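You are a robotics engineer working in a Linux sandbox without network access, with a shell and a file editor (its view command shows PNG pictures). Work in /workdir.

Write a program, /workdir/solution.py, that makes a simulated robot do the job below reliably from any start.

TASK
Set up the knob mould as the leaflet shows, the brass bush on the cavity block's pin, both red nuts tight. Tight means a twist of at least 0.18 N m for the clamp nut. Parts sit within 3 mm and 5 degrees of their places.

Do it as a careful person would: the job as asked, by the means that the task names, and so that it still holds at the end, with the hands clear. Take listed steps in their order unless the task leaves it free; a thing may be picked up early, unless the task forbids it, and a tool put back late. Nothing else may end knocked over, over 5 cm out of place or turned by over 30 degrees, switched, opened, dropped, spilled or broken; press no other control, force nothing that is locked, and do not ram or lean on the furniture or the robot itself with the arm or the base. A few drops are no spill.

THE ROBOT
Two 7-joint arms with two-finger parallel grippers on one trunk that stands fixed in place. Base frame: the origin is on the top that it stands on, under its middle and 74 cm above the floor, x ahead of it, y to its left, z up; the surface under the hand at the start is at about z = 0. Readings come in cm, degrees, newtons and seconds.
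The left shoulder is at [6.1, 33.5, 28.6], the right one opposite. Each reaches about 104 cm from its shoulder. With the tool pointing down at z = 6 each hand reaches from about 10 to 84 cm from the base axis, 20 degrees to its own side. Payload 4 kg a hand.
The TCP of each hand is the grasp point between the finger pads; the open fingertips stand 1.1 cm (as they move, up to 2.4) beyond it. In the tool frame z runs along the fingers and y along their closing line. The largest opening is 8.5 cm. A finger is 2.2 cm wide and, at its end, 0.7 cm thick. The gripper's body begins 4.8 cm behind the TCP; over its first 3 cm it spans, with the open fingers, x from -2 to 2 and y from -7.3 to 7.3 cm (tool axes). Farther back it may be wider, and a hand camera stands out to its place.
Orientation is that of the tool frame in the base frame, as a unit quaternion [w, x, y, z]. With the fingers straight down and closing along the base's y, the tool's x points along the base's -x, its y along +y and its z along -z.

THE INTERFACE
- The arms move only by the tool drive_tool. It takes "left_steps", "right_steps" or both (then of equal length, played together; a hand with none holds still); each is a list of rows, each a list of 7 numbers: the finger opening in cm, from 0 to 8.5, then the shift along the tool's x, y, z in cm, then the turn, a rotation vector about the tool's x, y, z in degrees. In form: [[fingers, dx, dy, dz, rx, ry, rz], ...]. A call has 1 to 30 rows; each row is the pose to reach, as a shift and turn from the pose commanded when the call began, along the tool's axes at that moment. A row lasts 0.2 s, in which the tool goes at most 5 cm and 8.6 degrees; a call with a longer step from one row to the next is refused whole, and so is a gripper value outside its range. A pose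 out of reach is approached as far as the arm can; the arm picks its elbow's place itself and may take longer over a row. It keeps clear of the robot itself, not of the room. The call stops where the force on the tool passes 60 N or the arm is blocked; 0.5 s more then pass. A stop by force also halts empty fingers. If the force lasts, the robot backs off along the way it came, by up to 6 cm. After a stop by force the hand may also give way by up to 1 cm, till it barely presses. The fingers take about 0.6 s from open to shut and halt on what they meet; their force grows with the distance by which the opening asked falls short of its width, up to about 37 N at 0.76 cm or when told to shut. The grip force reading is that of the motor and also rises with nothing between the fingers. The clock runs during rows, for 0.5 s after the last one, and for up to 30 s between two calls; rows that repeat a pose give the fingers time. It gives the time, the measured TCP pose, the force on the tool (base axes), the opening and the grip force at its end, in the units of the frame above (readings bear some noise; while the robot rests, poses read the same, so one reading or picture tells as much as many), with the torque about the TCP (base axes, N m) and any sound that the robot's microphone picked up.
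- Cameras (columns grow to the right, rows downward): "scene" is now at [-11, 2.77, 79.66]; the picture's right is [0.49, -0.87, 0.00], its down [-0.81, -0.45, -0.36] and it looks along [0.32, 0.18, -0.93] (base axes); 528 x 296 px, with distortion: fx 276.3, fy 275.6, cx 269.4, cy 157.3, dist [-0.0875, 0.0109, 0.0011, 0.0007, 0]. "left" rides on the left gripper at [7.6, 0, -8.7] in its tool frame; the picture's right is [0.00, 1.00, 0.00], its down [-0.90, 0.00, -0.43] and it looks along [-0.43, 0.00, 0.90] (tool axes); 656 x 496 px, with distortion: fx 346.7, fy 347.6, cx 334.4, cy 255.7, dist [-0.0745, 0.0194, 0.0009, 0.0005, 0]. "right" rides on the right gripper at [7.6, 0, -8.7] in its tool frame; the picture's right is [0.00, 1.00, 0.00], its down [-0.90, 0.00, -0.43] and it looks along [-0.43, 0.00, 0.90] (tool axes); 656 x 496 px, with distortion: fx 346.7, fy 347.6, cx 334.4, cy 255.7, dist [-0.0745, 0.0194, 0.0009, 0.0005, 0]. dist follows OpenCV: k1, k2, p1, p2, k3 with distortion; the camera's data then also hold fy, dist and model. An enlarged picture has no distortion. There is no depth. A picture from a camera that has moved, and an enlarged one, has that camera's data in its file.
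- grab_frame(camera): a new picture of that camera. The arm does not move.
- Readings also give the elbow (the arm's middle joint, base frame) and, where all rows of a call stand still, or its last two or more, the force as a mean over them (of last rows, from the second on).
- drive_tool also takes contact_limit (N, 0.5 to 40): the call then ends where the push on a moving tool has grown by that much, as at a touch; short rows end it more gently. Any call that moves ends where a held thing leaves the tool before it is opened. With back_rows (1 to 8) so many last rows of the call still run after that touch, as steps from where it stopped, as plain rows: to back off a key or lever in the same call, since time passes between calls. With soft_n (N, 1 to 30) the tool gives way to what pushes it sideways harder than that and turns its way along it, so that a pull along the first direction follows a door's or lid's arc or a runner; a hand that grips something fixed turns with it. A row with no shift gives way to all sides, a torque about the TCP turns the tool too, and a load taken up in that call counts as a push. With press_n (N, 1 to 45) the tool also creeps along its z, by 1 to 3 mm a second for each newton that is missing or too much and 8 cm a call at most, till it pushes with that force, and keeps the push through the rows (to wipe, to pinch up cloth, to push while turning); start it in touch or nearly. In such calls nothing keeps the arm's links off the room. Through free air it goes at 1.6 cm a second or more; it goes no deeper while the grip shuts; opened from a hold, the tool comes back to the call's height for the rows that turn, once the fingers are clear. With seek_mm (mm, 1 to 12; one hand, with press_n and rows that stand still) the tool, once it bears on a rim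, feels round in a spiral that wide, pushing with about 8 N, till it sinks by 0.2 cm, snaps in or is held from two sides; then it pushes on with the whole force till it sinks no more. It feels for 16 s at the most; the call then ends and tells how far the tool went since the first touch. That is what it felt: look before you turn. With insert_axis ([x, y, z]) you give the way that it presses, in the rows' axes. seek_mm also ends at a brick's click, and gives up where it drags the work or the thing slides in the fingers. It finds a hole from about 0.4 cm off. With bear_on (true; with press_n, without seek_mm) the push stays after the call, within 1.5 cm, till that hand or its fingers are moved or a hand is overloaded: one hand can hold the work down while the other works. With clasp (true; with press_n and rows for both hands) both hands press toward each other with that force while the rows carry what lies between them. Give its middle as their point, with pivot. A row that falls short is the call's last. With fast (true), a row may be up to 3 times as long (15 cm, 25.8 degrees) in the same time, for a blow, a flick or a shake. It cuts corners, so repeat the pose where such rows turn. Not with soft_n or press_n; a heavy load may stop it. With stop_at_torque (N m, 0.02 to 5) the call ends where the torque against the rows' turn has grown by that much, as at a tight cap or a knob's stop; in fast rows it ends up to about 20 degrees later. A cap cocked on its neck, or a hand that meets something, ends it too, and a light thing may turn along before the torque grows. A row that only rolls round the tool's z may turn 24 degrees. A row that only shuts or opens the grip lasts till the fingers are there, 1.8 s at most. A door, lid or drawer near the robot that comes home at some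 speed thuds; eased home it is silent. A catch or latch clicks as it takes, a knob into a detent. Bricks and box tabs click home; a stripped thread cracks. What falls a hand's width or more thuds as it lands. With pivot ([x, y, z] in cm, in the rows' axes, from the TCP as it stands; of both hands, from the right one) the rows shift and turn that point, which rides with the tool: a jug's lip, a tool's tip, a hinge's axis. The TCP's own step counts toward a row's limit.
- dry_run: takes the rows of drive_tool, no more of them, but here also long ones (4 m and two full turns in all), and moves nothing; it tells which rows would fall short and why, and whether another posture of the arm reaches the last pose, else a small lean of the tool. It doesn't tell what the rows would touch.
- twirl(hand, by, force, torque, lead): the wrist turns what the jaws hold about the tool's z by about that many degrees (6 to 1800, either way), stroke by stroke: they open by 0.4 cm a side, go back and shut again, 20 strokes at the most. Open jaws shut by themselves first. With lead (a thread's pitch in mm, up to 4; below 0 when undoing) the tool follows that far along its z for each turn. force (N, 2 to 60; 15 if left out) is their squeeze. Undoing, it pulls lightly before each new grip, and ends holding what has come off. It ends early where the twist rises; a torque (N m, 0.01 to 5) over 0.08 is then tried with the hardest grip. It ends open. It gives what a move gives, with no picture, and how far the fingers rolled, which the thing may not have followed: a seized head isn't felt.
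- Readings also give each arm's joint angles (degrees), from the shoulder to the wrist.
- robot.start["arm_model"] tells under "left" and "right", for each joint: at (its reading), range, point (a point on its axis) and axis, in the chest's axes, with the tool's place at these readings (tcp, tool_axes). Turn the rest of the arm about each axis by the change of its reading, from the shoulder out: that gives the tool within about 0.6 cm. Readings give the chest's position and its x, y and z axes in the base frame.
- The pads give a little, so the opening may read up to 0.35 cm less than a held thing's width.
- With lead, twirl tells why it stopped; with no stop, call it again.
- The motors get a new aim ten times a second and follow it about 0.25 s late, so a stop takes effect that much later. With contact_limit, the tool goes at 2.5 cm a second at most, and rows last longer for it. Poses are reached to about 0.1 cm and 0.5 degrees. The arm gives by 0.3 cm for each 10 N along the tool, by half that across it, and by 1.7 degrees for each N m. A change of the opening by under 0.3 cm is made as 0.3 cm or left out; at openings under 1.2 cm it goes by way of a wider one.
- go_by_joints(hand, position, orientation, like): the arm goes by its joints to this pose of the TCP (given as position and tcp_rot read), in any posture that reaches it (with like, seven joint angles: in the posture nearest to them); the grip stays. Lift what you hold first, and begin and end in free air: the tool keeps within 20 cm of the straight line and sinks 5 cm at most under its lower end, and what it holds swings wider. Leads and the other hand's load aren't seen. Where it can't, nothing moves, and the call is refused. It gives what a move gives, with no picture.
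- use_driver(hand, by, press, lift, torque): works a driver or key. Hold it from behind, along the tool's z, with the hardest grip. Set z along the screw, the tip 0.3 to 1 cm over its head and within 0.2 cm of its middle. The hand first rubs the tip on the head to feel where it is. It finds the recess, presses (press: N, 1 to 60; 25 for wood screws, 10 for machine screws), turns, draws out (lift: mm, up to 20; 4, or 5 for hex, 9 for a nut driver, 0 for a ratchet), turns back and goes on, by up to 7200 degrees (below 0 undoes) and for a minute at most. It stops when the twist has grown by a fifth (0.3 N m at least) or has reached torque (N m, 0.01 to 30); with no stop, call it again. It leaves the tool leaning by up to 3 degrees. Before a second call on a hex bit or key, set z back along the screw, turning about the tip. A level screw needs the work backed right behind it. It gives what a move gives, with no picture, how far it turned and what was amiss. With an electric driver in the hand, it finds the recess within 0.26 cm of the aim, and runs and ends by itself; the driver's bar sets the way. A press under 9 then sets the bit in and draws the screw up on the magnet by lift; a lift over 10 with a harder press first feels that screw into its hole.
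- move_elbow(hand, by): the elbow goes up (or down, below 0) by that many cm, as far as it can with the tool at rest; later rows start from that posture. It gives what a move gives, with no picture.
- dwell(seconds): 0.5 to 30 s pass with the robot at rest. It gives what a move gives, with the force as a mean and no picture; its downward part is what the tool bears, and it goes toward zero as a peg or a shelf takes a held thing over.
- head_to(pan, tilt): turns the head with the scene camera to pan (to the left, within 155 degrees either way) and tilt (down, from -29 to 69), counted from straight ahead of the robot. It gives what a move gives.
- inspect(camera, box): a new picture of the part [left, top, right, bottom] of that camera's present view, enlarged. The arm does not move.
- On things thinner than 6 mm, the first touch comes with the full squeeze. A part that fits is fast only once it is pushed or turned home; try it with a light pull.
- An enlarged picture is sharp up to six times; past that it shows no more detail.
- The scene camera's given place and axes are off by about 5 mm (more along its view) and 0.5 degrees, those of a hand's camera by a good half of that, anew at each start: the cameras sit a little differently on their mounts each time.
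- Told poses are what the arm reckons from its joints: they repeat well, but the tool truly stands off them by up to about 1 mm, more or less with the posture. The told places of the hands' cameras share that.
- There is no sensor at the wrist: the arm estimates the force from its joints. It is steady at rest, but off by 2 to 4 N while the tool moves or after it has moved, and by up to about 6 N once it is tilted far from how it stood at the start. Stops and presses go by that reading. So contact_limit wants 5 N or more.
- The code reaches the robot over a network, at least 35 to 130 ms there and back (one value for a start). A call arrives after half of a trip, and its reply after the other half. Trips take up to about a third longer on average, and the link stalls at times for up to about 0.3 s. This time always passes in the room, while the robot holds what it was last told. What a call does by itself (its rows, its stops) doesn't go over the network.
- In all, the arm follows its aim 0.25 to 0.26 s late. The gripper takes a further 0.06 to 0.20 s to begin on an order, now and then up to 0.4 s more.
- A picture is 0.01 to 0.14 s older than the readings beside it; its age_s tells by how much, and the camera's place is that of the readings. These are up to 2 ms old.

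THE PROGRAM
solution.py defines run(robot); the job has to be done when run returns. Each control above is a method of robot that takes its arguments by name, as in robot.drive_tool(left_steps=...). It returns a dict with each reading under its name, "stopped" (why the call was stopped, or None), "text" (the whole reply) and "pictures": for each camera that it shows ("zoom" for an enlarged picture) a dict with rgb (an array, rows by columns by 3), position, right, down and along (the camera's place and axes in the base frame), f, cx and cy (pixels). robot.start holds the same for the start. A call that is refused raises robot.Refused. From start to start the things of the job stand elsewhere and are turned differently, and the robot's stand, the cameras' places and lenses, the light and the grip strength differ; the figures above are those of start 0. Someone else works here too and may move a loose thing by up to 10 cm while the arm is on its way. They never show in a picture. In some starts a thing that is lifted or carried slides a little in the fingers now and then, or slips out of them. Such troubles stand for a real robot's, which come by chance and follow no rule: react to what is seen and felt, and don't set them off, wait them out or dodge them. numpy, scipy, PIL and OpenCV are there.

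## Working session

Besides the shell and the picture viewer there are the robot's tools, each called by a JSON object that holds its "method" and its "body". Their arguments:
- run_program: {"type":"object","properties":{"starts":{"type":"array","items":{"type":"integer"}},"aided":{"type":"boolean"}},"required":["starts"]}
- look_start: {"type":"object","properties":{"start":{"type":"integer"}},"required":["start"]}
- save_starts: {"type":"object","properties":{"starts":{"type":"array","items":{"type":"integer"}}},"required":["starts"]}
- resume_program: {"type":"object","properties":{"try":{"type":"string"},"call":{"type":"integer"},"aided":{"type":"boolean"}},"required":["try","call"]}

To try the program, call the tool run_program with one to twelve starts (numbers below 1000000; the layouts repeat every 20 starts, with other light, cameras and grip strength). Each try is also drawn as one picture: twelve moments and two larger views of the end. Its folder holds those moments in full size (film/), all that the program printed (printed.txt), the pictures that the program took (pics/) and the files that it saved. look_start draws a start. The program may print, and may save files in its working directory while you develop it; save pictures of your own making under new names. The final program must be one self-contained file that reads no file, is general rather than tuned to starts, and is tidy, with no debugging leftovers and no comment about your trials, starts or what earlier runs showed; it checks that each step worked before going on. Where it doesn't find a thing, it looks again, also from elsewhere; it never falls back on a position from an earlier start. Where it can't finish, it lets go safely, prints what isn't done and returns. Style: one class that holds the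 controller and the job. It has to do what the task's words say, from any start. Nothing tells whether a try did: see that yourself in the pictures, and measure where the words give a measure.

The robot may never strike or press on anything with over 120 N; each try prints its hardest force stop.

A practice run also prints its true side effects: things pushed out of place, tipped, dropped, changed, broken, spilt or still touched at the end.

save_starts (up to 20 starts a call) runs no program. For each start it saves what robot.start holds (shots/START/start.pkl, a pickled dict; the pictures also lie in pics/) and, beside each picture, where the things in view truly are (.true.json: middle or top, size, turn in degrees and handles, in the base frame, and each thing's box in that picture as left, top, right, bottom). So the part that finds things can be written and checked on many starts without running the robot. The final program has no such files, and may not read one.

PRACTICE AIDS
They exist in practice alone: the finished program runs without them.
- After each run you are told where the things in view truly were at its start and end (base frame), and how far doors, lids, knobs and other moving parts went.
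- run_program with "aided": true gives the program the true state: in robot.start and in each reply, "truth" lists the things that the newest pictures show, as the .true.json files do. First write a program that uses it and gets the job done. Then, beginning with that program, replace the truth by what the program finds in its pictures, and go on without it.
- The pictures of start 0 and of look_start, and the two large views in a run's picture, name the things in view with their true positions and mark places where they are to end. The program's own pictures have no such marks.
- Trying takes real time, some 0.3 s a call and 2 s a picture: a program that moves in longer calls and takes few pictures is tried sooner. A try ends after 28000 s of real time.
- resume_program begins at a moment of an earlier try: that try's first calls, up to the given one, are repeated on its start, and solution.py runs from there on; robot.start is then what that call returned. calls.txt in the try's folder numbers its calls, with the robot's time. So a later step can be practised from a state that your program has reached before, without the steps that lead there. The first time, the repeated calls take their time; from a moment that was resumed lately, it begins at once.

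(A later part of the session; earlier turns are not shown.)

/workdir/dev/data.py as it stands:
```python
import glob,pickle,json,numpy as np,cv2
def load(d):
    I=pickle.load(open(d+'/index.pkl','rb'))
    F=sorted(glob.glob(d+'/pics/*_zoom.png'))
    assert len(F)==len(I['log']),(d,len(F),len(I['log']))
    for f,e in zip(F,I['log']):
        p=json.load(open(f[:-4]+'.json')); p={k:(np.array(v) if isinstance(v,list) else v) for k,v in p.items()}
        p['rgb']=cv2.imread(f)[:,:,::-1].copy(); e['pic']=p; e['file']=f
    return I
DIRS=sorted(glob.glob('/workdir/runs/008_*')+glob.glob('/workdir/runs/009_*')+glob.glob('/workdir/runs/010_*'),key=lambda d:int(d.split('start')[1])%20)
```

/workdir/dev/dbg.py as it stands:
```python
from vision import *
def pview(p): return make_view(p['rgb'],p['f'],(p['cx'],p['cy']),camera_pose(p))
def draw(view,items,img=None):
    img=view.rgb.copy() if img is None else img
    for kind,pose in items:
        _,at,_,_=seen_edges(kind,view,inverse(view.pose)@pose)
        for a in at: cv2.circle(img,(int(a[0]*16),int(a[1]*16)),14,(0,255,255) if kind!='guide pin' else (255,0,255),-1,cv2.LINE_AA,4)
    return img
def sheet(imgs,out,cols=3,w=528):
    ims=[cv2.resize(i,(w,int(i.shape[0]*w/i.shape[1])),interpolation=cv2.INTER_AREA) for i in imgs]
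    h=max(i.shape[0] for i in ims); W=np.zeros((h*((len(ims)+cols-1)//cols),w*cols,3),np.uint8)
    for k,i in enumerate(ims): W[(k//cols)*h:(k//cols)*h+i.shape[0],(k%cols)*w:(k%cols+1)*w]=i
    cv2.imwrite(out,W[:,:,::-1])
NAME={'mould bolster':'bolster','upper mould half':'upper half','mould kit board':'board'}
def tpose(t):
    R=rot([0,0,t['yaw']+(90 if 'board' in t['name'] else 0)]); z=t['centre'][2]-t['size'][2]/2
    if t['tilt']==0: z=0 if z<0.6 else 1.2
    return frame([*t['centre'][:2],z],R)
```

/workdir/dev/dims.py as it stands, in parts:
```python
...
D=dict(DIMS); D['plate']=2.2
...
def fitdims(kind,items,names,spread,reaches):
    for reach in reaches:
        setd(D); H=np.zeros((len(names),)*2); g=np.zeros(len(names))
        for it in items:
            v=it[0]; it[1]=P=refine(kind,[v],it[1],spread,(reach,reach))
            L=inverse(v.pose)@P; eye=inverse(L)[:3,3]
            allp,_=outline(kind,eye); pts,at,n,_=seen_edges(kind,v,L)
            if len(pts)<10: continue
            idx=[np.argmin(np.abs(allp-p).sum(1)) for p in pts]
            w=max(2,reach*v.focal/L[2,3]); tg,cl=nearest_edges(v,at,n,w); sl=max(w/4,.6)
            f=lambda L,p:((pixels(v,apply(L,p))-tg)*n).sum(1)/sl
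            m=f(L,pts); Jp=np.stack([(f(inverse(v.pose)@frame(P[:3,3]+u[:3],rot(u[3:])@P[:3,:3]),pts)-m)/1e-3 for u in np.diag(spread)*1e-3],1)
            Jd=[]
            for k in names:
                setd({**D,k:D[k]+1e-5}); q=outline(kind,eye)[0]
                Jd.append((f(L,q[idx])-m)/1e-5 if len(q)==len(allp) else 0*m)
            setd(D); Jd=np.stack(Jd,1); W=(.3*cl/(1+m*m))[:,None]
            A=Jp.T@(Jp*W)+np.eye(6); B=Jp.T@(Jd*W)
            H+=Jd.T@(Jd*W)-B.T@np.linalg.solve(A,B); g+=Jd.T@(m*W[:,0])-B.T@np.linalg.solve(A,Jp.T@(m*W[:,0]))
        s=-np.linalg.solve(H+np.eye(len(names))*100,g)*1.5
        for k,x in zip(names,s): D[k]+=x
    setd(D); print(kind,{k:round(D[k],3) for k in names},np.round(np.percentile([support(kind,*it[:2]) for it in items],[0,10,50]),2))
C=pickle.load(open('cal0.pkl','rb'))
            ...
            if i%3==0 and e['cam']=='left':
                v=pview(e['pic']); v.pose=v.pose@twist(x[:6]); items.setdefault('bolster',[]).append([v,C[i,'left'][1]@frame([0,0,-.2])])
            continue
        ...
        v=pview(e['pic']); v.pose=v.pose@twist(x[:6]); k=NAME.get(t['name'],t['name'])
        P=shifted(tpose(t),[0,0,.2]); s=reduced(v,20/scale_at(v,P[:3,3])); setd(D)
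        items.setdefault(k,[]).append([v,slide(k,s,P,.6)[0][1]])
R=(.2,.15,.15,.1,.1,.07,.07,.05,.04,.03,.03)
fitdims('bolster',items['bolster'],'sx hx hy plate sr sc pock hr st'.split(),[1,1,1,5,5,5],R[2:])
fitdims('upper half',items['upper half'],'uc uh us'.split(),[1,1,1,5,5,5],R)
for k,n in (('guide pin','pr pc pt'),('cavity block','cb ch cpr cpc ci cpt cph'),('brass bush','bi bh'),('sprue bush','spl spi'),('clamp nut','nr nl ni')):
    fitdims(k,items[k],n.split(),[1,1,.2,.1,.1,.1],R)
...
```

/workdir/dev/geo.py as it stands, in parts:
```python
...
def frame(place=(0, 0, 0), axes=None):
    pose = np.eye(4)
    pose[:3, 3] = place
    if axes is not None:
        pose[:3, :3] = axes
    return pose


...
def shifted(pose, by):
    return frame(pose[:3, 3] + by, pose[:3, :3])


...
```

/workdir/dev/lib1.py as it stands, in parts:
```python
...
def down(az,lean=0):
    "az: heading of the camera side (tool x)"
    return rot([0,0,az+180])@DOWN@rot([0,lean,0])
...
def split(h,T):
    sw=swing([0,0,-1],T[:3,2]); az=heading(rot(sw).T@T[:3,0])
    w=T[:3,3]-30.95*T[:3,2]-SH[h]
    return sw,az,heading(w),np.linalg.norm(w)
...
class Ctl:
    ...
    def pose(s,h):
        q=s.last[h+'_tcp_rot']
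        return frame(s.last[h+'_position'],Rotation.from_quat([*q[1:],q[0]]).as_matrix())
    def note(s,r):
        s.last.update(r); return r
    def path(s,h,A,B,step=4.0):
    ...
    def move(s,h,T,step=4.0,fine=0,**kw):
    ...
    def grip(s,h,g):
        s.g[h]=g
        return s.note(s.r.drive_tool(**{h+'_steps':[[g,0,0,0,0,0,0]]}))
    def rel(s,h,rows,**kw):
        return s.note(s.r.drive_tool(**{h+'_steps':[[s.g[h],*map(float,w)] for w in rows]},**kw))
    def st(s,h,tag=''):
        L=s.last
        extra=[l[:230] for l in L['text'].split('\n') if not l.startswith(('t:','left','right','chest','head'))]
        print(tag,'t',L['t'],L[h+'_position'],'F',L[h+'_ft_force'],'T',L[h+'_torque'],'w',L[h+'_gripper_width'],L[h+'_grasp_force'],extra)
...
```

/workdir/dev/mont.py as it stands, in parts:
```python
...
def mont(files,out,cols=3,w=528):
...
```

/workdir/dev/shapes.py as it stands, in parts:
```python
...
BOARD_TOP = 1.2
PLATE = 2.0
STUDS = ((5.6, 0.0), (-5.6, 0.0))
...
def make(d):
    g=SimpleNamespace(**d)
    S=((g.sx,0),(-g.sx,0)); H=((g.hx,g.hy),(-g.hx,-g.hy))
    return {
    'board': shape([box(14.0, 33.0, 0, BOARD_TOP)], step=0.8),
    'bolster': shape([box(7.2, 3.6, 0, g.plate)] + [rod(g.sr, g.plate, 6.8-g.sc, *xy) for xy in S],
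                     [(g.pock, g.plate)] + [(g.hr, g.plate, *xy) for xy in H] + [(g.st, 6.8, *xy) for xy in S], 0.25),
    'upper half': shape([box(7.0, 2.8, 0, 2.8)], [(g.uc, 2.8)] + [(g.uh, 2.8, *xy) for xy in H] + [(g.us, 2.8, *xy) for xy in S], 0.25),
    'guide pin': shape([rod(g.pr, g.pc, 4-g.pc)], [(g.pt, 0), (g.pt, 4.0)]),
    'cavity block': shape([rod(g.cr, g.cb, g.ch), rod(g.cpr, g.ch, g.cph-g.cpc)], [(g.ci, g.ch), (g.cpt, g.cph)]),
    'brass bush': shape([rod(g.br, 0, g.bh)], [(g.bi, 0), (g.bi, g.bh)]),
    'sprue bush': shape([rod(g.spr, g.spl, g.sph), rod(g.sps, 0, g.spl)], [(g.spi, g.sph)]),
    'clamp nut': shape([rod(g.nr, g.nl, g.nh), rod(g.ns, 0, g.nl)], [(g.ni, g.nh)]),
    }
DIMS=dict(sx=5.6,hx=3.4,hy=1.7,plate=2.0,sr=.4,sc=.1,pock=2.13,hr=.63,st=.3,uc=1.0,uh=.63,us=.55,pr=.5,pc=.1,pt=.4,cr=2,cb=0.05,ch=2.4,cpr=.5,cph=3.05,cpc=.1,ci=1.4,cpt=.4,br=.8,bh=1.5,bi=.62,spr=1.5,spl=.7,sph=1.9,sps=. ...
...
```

{"method": "run_program", "body": {"starts": [6], "aided": true}}

```text
start 6: the program ran to its end; ended at 300 s after 156 calls; force stops 0; side effects: none; picture: runs/011_start6/film.png
truly, at the start (base frame, cm): mould bolster middle [29.4, 11.0, 4.6], turned -90.0 degrees; guide pin middle [19.0, -4.5, 2.0], turned 24.0 degrees; guide pin middle [22.7, 7.5, 3.2], turned -48.0 degrees; cavity block middle [17.2, 20.1, 1.5], turned 49.0 degrees; brass bush middle [23.3, -7.0, 2.0], turned -142.0 degrees; upper mould half middle [37.4, 38.1, 2.6], turned 180.0 degrees; sprue bush middle [35.2, -10.5, 2.2], turned 135.0 degrees; clamp nut middle [38.8, 24.3, 1.9], turned -156.0 degrees; clamp nut middle [39.4, 13.7, 1.9], turned 98.0 degrees; mould kit board middle [35.9, 11.0, 1.2], turned -90.0 degrees; leaflet middle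 [63.3, 9.4, 13.3], turned -91.0 degrees; microfibre cloth middle [35.8, -36.3, 2.0], its own corners [[34.7, -34.8, 0.1], [30.3, -43.2, 0.1], [43.0, -37.7, 0.1], [42.3, -26.0, 0.1]], 22% lying open
truly, at the end (base frame, cm): mould bolster middle [29.4, 11.0, 4.6], turned -90.0 degrees; guide pin middle [31.1, 7.6, 4.2], turned 113.0 degrees; guide pin middle [27.7, 14.4, 4.2], turned 41.0 degrees; cavity block middle [29.4, 11.0, 3.7], turned 138.0 degrees; brass bush middle [29.4, 11.0, 4.2], turned -34.0 degrees; upper mould half middle [29.4, 11.1, 4.8], turned 90.0 degrees; sprue bush middle [29.4, 11.1, 6.7], turned 135.0 degrees; clamp nut middle [38.8, 24.3, 1.9], turned -156.0 degrees; clamp nut middle [29.4, 5.4, 7.4], turned 100.0 degrees; mould kit board middle [35.9, 11.0, 1.2], turned -90.0 degrees; leaflet middle [63.3, 9.4, 13.3], turned -91.0 degrees; microfibre cloth middle [35.8, -36.3, 2.0], its own corners [[34.7, -34.8, 0.1], [30.3, -43.2, 0.1], [43.0, -37.7, 0.1], [42.3, -26.0, 0.1]], 22% lying open
topped in row 8 (right hand): the force on the tool changed by as much as was asked; the commanded pose now lies on the row's line, as far along as the tool got"]
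   foot at 3.5
    [('mould bolster', [29.4, 11.0, 4.6], -90.0, 0, [1.2, 8.0]), ('brass bush', [29.4, 11.0, 4.2], -33.0, 0, [3.4, 4.9])]
upper grip t 159.5 [37.44, 38.1, 4.19] F [-1.6, 0.3, -0.3] T [-0.12, -0.3, -0.07] w 5.59 37.6 []
lift t 162.5 [37.44, 38.08, 16.0] F [0.9, 0.9, -4.8] T [-0.26, 0.14, -0.12] w 5.59 37.9 []
above t 167.3 [29.42, 11.04, 11.57] F [-0.6, -0.4, -4.4] T [-0.04, -0.18, -0.08] w 5.59 37.2 []
down t 170.5 [29.4, 10.99, 6.38] F [-1.0, -0.6, -1.2] T [-0.23, 0.11, -0.05] w 5.59 37.9 ["stopped in row 8 (left hand): the force on the tool changed by as much as was asked; the commanded pose now lies on the row's line, as far along as the tool got"]
   foot at 3.39
    [('mould bolster', [29.4, 11.0, 4.6], -90.0, 0, [1.2, 8.0]), ('upper mould half', [29.4, 11.1, 4.8], 90.0, 0, [3.4, 6.2])]
sprue grip t 184.3 [35.29, -10.54, 4.51] F [0.3, 0.5, 0.8] T [-0.07, -0.22, 0.28] w 3.0 38.1 []
lift t 187.3 [35.18, -10.43, 15.96] F [0.2, -0.6, 0.3] T [0.11, -0.02, -0.02] w 3.0 37.9 []
above t 211.3 [29.33, 10.99, 10.28] F [0.5, 0.5, 0.2] T [0.01, -0.17, -0.05] w 3.0 37.5 []
down t 213.7 [29.39, 11.1, 9.08] F [-0.2, -0.1, 1.9] T [-0.02, -0.23, 0.1] w 3.0 37.9 ["stopped in row 8 (right hand): the force on the tool changed by as much as was asked; the commanded pose now lies on the row's line, as far along as the tool got"]
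   foot at 5.77
    [('mould bolster', [29.4, 11.0, 4.6], -90.0, 0, [1.2, 8.0]), ('sprue bush', [29.4, 11.1, 6.7], 135.0, 1, [5.8, 7.7])]
nut grip t 221.8 [39.47, 13.66, 3.96] F [-0.5, 0.3, 0.6] T [-0.02, -0.08, 0.13] w 2.71 38.1 []
lift t 225.0 [39.42, 13.65, 15.96] F [-0.1, 0.6, -0.9] T [0.02, -0.2, -0.12] w 2.71 37.9 []
above t 248.3 [29.43, 5.35, 11.4] F [-0.7, 0.4, 0.2] T [0.13, -0.25, 0.02] w 2.71 37.9 []
down t 250.7 [29.41, 5.37, 9.7] F [-0.4, -0.2, 1.1] T [0.1, -0.29, 0.13] w 2.71 37.5 ["stopped in row 8 (right hand): the force on the tool changed by as much as was asked; the commanded pose now lies on the row's line, as far along as the tool got"]
   foot at 6.87
twirl t 299.8 [29.41, 5.44, 9.43] F [-1.0, 0.9, -0.2] T [-0.01, -0.25, -0.04] w 4.08 0.1 ['fingers rolled: 720.0', 'strokes: 5']
    [('mould bolster', [29.4, 11.0, 4.6], -90.0, 0, [1.2, 8.0]), ('clamp nut', [38.8, 24.3, 1.9], -156.0, 0, [1.2, 2.6]), ('clamp nut', [29.4, 5.4, 7.4], 100.0, 0, [6.7, 8.1])]
```

```bash
cd /workdir; cut -c1-150 runs/011_start6/printed.txt | head -26; python3 -c "
import sys; sys.path.insert(0,'dev')
from data import *; from mont import mont
I=load('runs/011_start6')
mont([e['file'] for e in I['log'] if e['tag']=='side']+[e['file'] for e in I['log'] if e['tag']=='above'][1:],'m0.png',4,400)
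"
```

```text
pin grip t 15.8 [19.04, -4.46, 4.85] F [0.2, 1.4, 1.2] T [-0.11, 0.02, 0.13] w 1.01 37.7 []
lift t 18.7 [19.09, -4.45, 16.0] F [-1.6, 1.3, 0.0] T [-0.15, -0.52, -0.23] w 1.01 38.0 []
above t 44.8 [31.08, 7.65, 8.79] F [0.6, 1.2, 0.9] T [-0.02, -0.11, 0.1] w 1.01 38.4 []
down t 47.0 [31.09, 7.69, 7.03] F [0.5, 1.3, 2.1] T [-0.12, -0.2, 0.19] w 1.01 37.6 ["stopped in row 8 (right hand): the force on the tool changed by 
   foot at 2.2
    [('mould bolster', [29.4, 11.0, 4.6], -90.0, 0, [1.2, 8.0]), ('guide pin', [31.1, 7.6, 4.2], 114.0, 0, [2.2, 6.2]), ('guide pin', [22.7, 7.5, 3.2]
pin grip t 55.2 [22.73, 7.48, 6.02] F [-1.0, 1.5, 0.8] T [-0.17, -0.31, -0.1] w 0.96 38.0 []
lift t 58.0 [22.71, 7.49, 16.04] F [-0.8, 1.0, -0.6] T [0.07, -0.26, 0.12] w 0.96 38.3 []
above t 63.2 [27.71, 14.54, 8.88] F [0.4, 2.8, 1.1] T [-0.26, -0.02, -0.04] w 0.96 37.9 []
down t 65.5 [27.68, 14.44, 7.02] F [0.1, 1.4, 2.7] T [-0.2, 0.04, 0.15] w 0.96 38.6 ["stopped in row 8 (right hand): the force on the tool changed by 
   foot at 2.19
    [('mould bolster', [29.4, 11.0, 4.6], -90.0, 0, [1.2, 8.0]), ('guide pin', [31.1, 7.6, 4.2], 114.0, 0, [2.2, 6.2]), ('guide pin', [27.7, 14.4, 4.2
cav grip t 74.2 [17.2, 20.12, 3.6] F [-1.0, 1.4, 1.2] T [-0.03, -0.4, 0.09] w 3.96 37.8 []
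lift t 77.4 [17.16, 20.13, 15.99] F [-0.2, 1.2, -1.3] T [0.01, -0.3, 0.15] w 3.96 37.6 []
above t 101.8 [29.45, 10.93, 7.57] F [0.4, 0.2, -1.7] T [0.05, -0.05, 0.04] w 3.96 37.5 []
down t 104.1 [29.4, 10.98, 5.81] F [0.0, 0.0, -2.0] T [0.15, -0.2, 0.15] w 3.96 37.2 ["stopped in row 8 (right hand): the force on the tool changed by
   foot at 2.25
    [('mould bolster', [29.4, 11.0, 4.6], -90.0, 0, [1.2, 8.0]), ('cavity block', [29.4, 11.0, 3.7], 139.0, 0, [2.2, 5.3])]
brass grip t 113.7 [23.37, -7.08, 4.49] F [0.9, 1.0, 0.6] T [-0.13, -0.04, -0.08] w 1.61 38.2 []
lift t 116.6 [23.32, -6.87, 16.03] F [-0.2, 0.7, -0.4] T [-0.08, -0.22, -0.06] w 1.61 38.2 []
above t 141.8 [29.38, 11.05, 9.59] F [-0.9, 0.8, 1.3] T [0.02, -0.29, 0.05] w 1.56 38.2 []
down t 144.5 [29.34, 11.09, 6.83] F [0.3, 1.2, 1.9] T [-0.11, -0.13, 0.3] w 1.56 37.7 ["stopped in row 8 (right hand): the force on the tool changed b
   foot at 3.5
    [('mould bolster', [29.4, 11.0, 4.6], -90.0, 0, [1.2, 8.0]), ('brass bush', [29.4, 11.0, 4.2], -33.0, 0, [3.4, 4.9])]
upper grip t 159.5 [37.44, 38.1, 4.19] F [-1.6, 0.3, -0.3] T [-0.12, -0.3, -0.07] w 5.59 37.6 []
lift t 162.5 [37.44, 38.08, 16.0] F [0.9, 0.9, -4.8] T [-0.26, 0.14, -0.12] w 5.59 37.9 []
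```

View /workdir/m0.png

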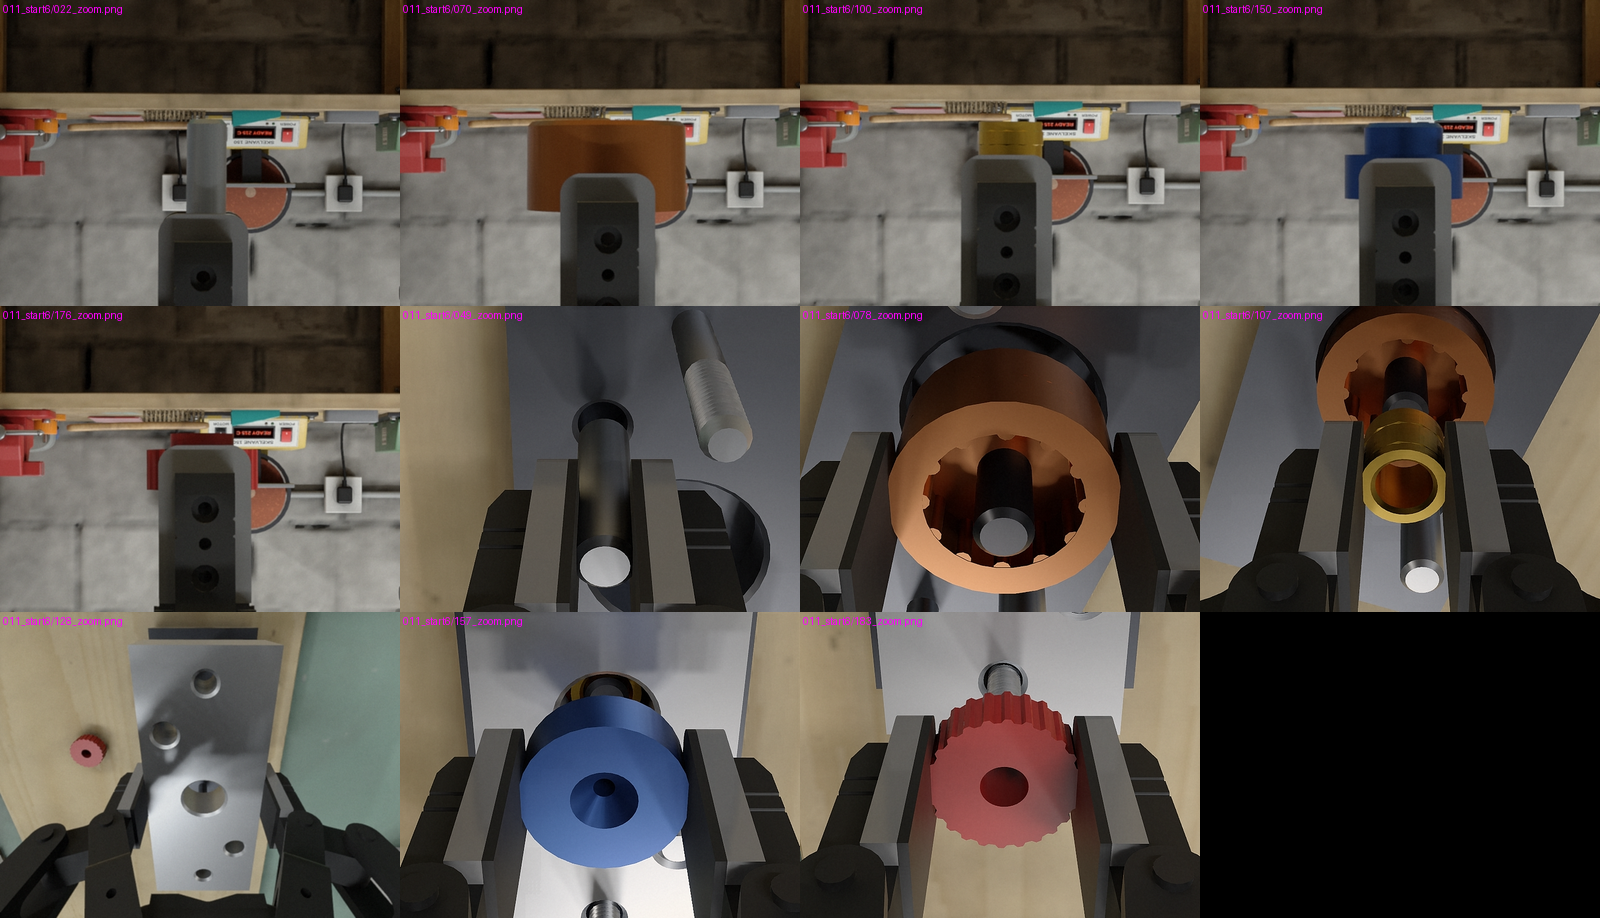

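```bash
cd /workdir
grep -nE ' (47\.0|104\.1|144\.5|213\.7|250\.7|299\.8) s' runs/011_start6/calls.txt
cat dev/lib1.py > solution.py; cat >> solution.py <<'EOF'
def tip(w): return 2.43-5.715*(1-math.sqrt(1-((w/2-0.6)/5.715)**2))
def run(robot):
    c=Ctl(robot); h='right'; c.g[h]=0
    def truth(n):
        r=robot.inspect(camera='scene',box=[180,120,290,200])
        print('   ',[(t['name'],t['centre'],t['yaw'],t['tilt'],t['foot_top_z']) for t in r['truth'] if t['name'] in n])
    for f in (15,25,35):
        c.rel(h,[[0,0,.3*i,0,0,0] for i in range(1,8)],contact_limit=f); c.st(h,'push %d'%f); truth(['sprue bush'])
    c.grip(h,4.2); T=c.pose(h); T[2,3]=14; c.move(h,T); c.grip(h,0)
    T[2,3]=10.3; c.move(h,T)
    c.note(robot.drive_tool(right_steps=[[0,0,0,0,0,0,0]]*15,press_n=45)); c.st(h,'press'); truth(['sprue bush'])
    T[2,3]=14; c.move(h,T)
    c.g[h]=4.3; T=frame([39.4,13.7,14],down(90)); c.move(h,T); T[2,3]=1.2+.5+tip(2.7); c.move(h,T); c.grip(h,0)
    T[2,3]=14; c.move(h,T); T[:3,3]=[29.4,5.4,14]; c.move(h,T); T[2,3]=11.4; c.move(h,T,fine=1)
    c.rel(h,[[0,0,.3*i,0,0,0] for i in range(1,12)],contact_limit=8); c.st(h,'nut'); truth(['clamp nut'])
    for k in range(3):
        c.note(robot.twirl(hand=h,by=1440,force=15,torque=0.28,lead=1.25)); c.st(h,'twirl'); truth(['clamp nut','mould bolster'])
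EOF
```

```text
24:24 47.0 s drive_tool
63:63 104.1 s drive_tool
87:87 144.5 s drive_tool
130:130 213.7 s drive_tool
131:131 213.7 s inspect
153:153 250.7 s drive_tool
155:155 299.8 s twirl
156:156 299.8 s inspect
```

{"method": "resume_program", "body": {"try": "011_start6", "call": 130, "aided": true}}

```text
start 6: the program crashed; ended at 228 s after 13 calls; force stops 0; side effects: none; picture: runs/012_start6/film.png
truly, at the start (base frame, cm): mould bolster middle [29.4, 11.0, 4.6], turned -90.0 degrees; guide pin middle [19.0, -4.5, 2.0], turned 24.0 degrees; guide pin middle [22.7, 7.5, 3.2], turned -48.0 degrees; cavity block middle [17.2, 20.1, 1.5], turned 49.0 degrees; brass bush middle [23.3, -7.0, 2.0], turned -142.0 degrees; upper mould half middle [37.4, 38.1, 2.6], turned 180.0 degrees; sprue bush middle [35.2, -10.5, 2.2], turned 135.0 degrees; clamp nut middle [38.8, 24.3, 1.9], turned -156.0 degrees; clamp nut middle [39.4, 13.7, 1.9], turned 98.0 degrees; mould kit board middle [35.9, 11.0, 1.2], turned -90.0 degrees; leaflet middle [63.3, 9.4, 13.3], turned -91.0 degrees; microfibre cloth middle [35.8, -36.3, 2.0], its own corners [[34.7, -34.8, 0.1], [30.3, -43.2, 0.1], [43.0, -37.7, 0.1], [42.3, -26.0, 0.1]], 22% lying open
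truly, at the end (base frame, cm): mould bolster middle [29.4, 11.0, 4.6], turned -90.0 degrees; guide pin middle [31.1, 7.6, 4.2], turned 113.0 degrees; guide pin middle [27.7, 14.4, 4.2], turned 41.0 degrees; cavity block middle [29.4, 11.0, 3.7], turned 138.0 degrees; brass bush middle [29.4, 11.0, 4.2], turned -33.0 degrees; upper mould half middle [29.4, 11.0, 4.8], turned 90.0 degrees; sprue bush middle [29.4, 11.1, 6.4], turned 135.0 degrees; clamp nut middle [38.8, 24.3, 1.9], turned -156.0 degrees; clamp nut middle [39.4, 13.7, 1.9], turned 98.0 degrees; mould kit board middle [35.9, 11.0, 1.2], turned -90.0 degrees; leaflet middle [63.3, 9.4, 13.3], turned -91.0 degrees
push 15 t 215.2 [29.36, 11.02, 8.84] F [-1.0, -0.1, 1.1] T [-0.06, -0.32, 0.03] w 3.0 37.9 ["stopped in row 5 (right hand): the force on the tool changed by as much as was asked; the commanded pose now lies on the row's line, as far along as the tool got"]
    [('sprue bush', [29.4, 11.0, 6.5], 135.0, 1, [5.5, 7.4])]
push 25 t 217.3 [29.41, 11.13, 8.56] F [-0.3, 3.1, 0.7] T [-0.05, -0.19, 0.1] w 3.0 37.5 ["stopped in row 7 (right hand): the force on the tool changed by as much as was asked; the commanded pose now lies on the row's line, as far along as the tool got"]
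    [('sprue bush', [29.4, 11.1, 6.4], 135.0, 2, [5.4, 7.4])]
push 35 t 219.5 [29.38, 11.09, 8.58] F [0.1, 2.4, 0.9] T [-0.08, -0.12, 0.04] w 3.0 37.6 ["stopped in row 7 (right hand): the force on the tool changed by as much as was asked; the commanded pose now lies on the row's line, as far along as the tool got"]
    [('sprue bush', [29.4, 11.0, 6.4], 135.0, 2, [5.4, 7.4])]
press t 227.1 [29.43, 10.92, 9.68] F [-8.0, -14.5, 44.9] T [-0.49, 0.05, 0.27] w 0.0 27.8 []
    [('sprue bush', [29.4, 11.1, 6.3], 135.0, 0, [5.4, 7.3])]
Traceback (most recent call last):
  File "solution.py", line 111, in run
    T[2,3]=14; c.move(h,T)
               ~~~~~~^^^^^
  File "solution.py", line 62, in move
    if np.linalg.norm(e)>0.5 and not kw: raise RuntimeError('short %s\n%s'%(e,r['text']))
                                         ^^^^^^^^^^^^^^^^^^^^^^^^^^^^^^^^^^^^^^^^^^^^^^^^
RuntimeError: short [-0.03  0.08 -2.27]
t: 228.2
left_position: [33.95, 46.07, 32.98]
left_tcp_rot: [0.001, 0.708, -0.706, 0.0]
left_ft_force: [-0.1, -0.2, -0.6]
left_torque: [-0.09, 0.07, -0.16]
left_gripper_width: 6.84
left_grasp_force: 0.0
left_joint angles: [-21.4, 0.2, 4.1, 102.1, -0.1, 77.8, 115.3]
left_elbow: [6.0, 33.59, 70.7]
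right_position: [29.37, 11.07, 11.73]
right_tcp_rot: [-0.001, 0.706, 0.708, 0.0]
right_ft_force: [-0.6, 0.6, -1.2]
right_torque: [-0.08, -0.22, -0.03]
right_gripper_width: 0.0
right_grasp_force: 27.7
right_joint angles: [77.3, 38.2, 24.7, 92.3, -18.7, 53.6, 44.0]
right_elbow: [12.29, -7.5, 61.5]
right joints allow a turn about the tool's z of: [250.0, -200.0]
chest position: [-0.0, -0.01, 28.59]
chest axes: [[1.0, 0.0, 0.0], [0.0, 1.0, 0.0], [0.0, 0.0, 1.0]]
head pan, tilt: [0.0, 66.0]
```

```bash
cd /workdir; python3 - <<'EOF'
s=open('solution.py').read()
s=s.replace("""    T[2,3]=14; c.move(h,T)
    c.g[h]=4.3""","""    c.note(robot.dwell(seconds=1)); c.st(h,'dwell'); c.rel(h,[[0,0,-4,0,0,0]]); c.st(h,'up'); T[2,3]=14; c.move(h,T)
    c.g[h]=4.3""")
open('solution.py','w').write(s)
EOF
```

```text
(no output)
```

{"method": "resume_program", "body": {"try": "011_start6", "call": 130, "aided": true}}

```text
start 6: the program ran to its end; ended at 415 s after 30 calls; force stops 0; side effects: none; picture: runs/013_start6/film.png
truly, at the start (base frame, cm): mould bolster middle [29.4, 11.0, 4.6], turned -90.0 degrees; guide pin middle [19.0, -4.5, 2.0], turned 24.0 degrees; guide pin middle [22.7, 7.5, 3.2], turned -48.0 degrees; cavity block middle [17.2, 20.1, 1.5], turned 49.0 degrees; brass bush middle [23.3, -7.0, 2.0], turned -142.0 degrees; upper mould half middle [37.4, 38.1, 2.6], turned 180.0 degrees; sprue bush middle [35.2, -10.5, 2.2], turned 135.0 degrees; clamp nut middle [38.8, 24.3, 1.9], turned -156.0 degrees; clamp nut middle [39.4, 13.7, 1.9], turned 98.0 degrees; mould kit board middle [35.9, 11.0, 1.2], turned -90.0 degrees; leaflet middle [63.3, 9.4, 13.3], turned -91.0 degrees; microfibre cloth middle [35.8, -36.3, 2.0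], its own corners [[34.7, -34.8, 0.1], [30.3, -43.2, 0.1], [43.0, -37.7, 0.1], [42.3, -26.0, 0.1]], 22% lying open
truly, at the end (base frame, cm): mould bolster middle [29.4, 11.0, 4.6], turned -90.0 degrees; guide pin middle [31.1, 7.6, 4.2], turned 113.0 degrees; guide pin middle [27.7, 14.4, 4.2], turned 41.0 degrees; upper mould half middle [29.4, 11.0, 4.8], turned 90.0 degrees; sprue bush middle [29.4, 11.1, 6.4], turned 135.0 degrees; clamp nut middle [38.8, 24.3, 1.9], turned -156.0 degrees; clamp nut middle [29.4, 5.4, 6.9], turned 92.0 degrees; mould kit board middle [35.9, 11.0, 1.2], turned -90.0 degrees; leaflet middle [63.3, 9.4, 13.3], turned -91.0 degrees; microfibre cloth middle [35.8, -36.3, 2.0], its own corners [[34.7, -34.8, 0.1], [30.3, -43.2, 0.1], [43.0, -37.7, 0.1], [42.3, -26.0, 0.1]], 22% lying open
force on the tool changed by as much as was asked; the commanded pose now lies on the row's line, as far along as the tool got"]
    [('sprue bush', [29.4, 11.0, 6.5], 135.0, 1, [5.5, 7.4])]
push 25 t 217.3 [29.41, 11.13, 8.56] F [-0.3, 3.1, 0.7] T [-0.05, -0.19, 0.1] w 3.0 37.5 ["stopped in row 7 (right hand): the force on the tool changed by as much as was asked; the commanded pose now lies on the row's line, as far along as the tool got"]
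    [('sprue bush', [29.4, 11.1, 6.4], 135.0, 2, [5.4, 7.4])]
push 35 t 219.5 [29.38, 11.09, 8.58] F [0.1, 2.4, 0.9] T [-0.08, -0.12, 0.04] w 3.0 37.6 ["stopped in row 7 (right hand): the force on the tool changed by as much as was asked; the commanded pose now lies on the row's line, as far along as the tool got"]
    [('sprue bush', [29.4, 11.0, 6.4], 135.0, 2, [5.4, 7.4])]
press t 227.1 [29.43, 10.92, 9.68] F [-8.0, -14.5, 44.9] T [-0.49, 0.05, 0.27] w 0.0 27.8 []
    [('sprue bush', [29.4, 11.1, 6.3], 135.0, 0, [5.4, 7.3])]
dwell t 228.8 [29.43, 10.93, 9.68] F [-8.0, -14.3, 44.7] T [-0.48, 0.04, 0.29] w 0.0 27.7 []
up t 229.8 [29.42, 10.97, 11.38] F [-0.2, 0.6, -0.9] T [-0.15, -0.27, 0.09] w 0.0 27.9 []
nut t 240.6 [29.39, 5.41, 9.9] F [0.5, 1.6, 0.6] T [-0.06, -0.22, 0.23] w 2.71 37.5 ["stopped in row 8 (right hand): the force on the tool changed by as much as was asked; the commanded pose now lies on the row's line, as far along as the tool got"]
    [('clamp nut', [38.8, 24.3, 1.9], -156.0, 0, [1.2, 2.6]), ('clamp nut', [29.4, 5.4, 7.7], 98.0, 0, [6.9, 8.4])]
twirl t 304.5 [29.43, 5.43, 9.58] F [-0.4, 1.5, 1.9] T [-0.05, -0.33, 0.18] w 4.08 0.1 ['fingers rolled: 960.0', 'strokes: 6']
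    [('mould bolster', [29.4, 11.0, 4.6], -90.0, 0, [1.2, 8.0]), ('clamp nut', [38.8, 24.3, 1.9], -156.0, 0, [1.2, 2.6]), ('clamp nut', [29.4, 5.4, 7.3], -141.0, 0, [6.6, 8.0])]
twirl t 376.2 [29.28, 5.4, 9.41] F [0.9, 1.2, 0.5] T [-0.03, -0.17, 0.09] w 4.08 0.0 ['fingers rolled: 900.0', 'strokes: 6']
    [('mould bolster', [29.4, 11.0, 4.6], -90.0, 0, [1.2, 8.0]), ('clamp nut', [38.8, 24.3, 1.9], -156.0, 0, [1.2, 2.6]), ('clamp nut', [29.4, 5.4, 7.0], 41.0, 0, [6.3, 7.7])]
twirl t 414.9 [29.37, 5.38, 9.23] F [-0.8, 1.3, 0.4] T [-0.25, -0.1, 0.0] w 4.03 0.1 ['fingers rolled: 296.0', 'strokes: 4', 'stopped: the twist at the wrist rose to the torque asked for']
    [('mould bolster', [29.4, 11.0, 4.6], -90.0, 0, [1.2, 8.0]), ('clamp nut', [38.8, 24.3, 1.9], -156.0, 0, [1.2, 2.6]), ('clamp nut', [29.4, 5.4, 6.9], 92.0, 0, [6.2, 7.6])]
```

```bash
cd /workdir/dev
python3 - <<'EOF'
s=open('shapes.py').read()
s=s[:s.index('DIMS=')]+'''DIMS=dict(sx=5.6,hx=3.4,hy=1.7,plate=2.2,sr=.385,sc=.15,pock=2.14,hr=.632,st=.27,uc=1.13,uh=.64,us=.567,pr=.5,pc=.12,pt=.38,cr=2,cb=0.12,ch=2.2,cpr=.5,cph=3.05,cpc=.12,ci=1.4,cpt=.38,br=.8,bh=1.5,bi=.62,spr=1.5,spl=.8,sph=1.9,sps=.98,spi=.6,nr=1.35,nl=.4,nh=1.4,ns=.78,ni=.42,sh=6.8)
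SHAPES=make(DIMS)
'''
s=s.replace('6.8-g.sc','g.sh-g.sc').replace('(g.st, 6.8,','(g.st, g.sh,').replace('PLATE = 2.0','PLATE = 2.2')
open('shapes.py','w').write(s)
s=open('dims.py').read()
s=s.replace("C[i,'left'][1]@frame([0,0,-.2])","C[i,'left'][1]").replace("'sx hx hy plate sr sc pock hr st'","'sx hx hy plate sr sc pock hr st sh'").replace("shifted(tpose(t),[0,0,.2])","tpose(t)").replace("np.round(np.percentile([support","np.round(np.percentile([support").replace("round(D[k],3)","float(round(D[k],3))")
s=s.replace("'cb ch cpr cpc ci cpt cph'","'cb cpr cpc ci cpt cph'").replace("'nr nl ni'","'nl ni'")
open('dims.py','w').write(s)
EOF
python3 cal0.py > cal0.txt; python3 -c "
import re,numpy as np
a=np.array([[float(x) for x in re.findall(r'\[([^\]]*)\]',l)[1].split()] for l in open('cal0.txt')]); print(a.mean(0),a.std(0))"; python3 dims.py
```

```text
[-0.00725 -0.00925  0.04825] [0.05800808 0.06165985 0.06704057]
bolster {'sx': 5.6, 'hx': 3.406, 'hy': 1.703, 'plate': 1.99, 'sr': 0.383, 'sc': 0.197, 'pock': 2.14, 'hr': 0.633, 'st': 0.27, 'sh': 6.605} [0.65 0.67 0.82]
upper half {'uc': 1.125, 'uh': 0.64, 'us': 0.567} [0.78 0.84 0.93]
guide pin {'pr': 0.497, 'pc': 0.126, 'pt': 0.377} [0.51 0.75 0.83]
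  z [0.07 0.17 0.25]
cavity block {'cb': 0.098, 'cpr': 0.502, 'cpc': 0.218, 'ci': 1.396, 'cpt': 0.412, 'cph': 3.154} [0.71 0.74 0.82]
  z [-0.1   0.01  0.13]
brass bush {'bi': 0.605, 'bh': 1.5} [0.84 0.85 0.9 ]
  z [0.   0.09 0.17]
sprue bush {'spl': 0.775, 'spi': 0.597} [0.84 0.91 0.96]
  z [-0.09 -0.    0.1 ]
clamp nut {'nl': 0.633, 'ni': 0.416} [0.53 0.55 0.6 ]
  z [-0.57 -0.47 -0.38]
```

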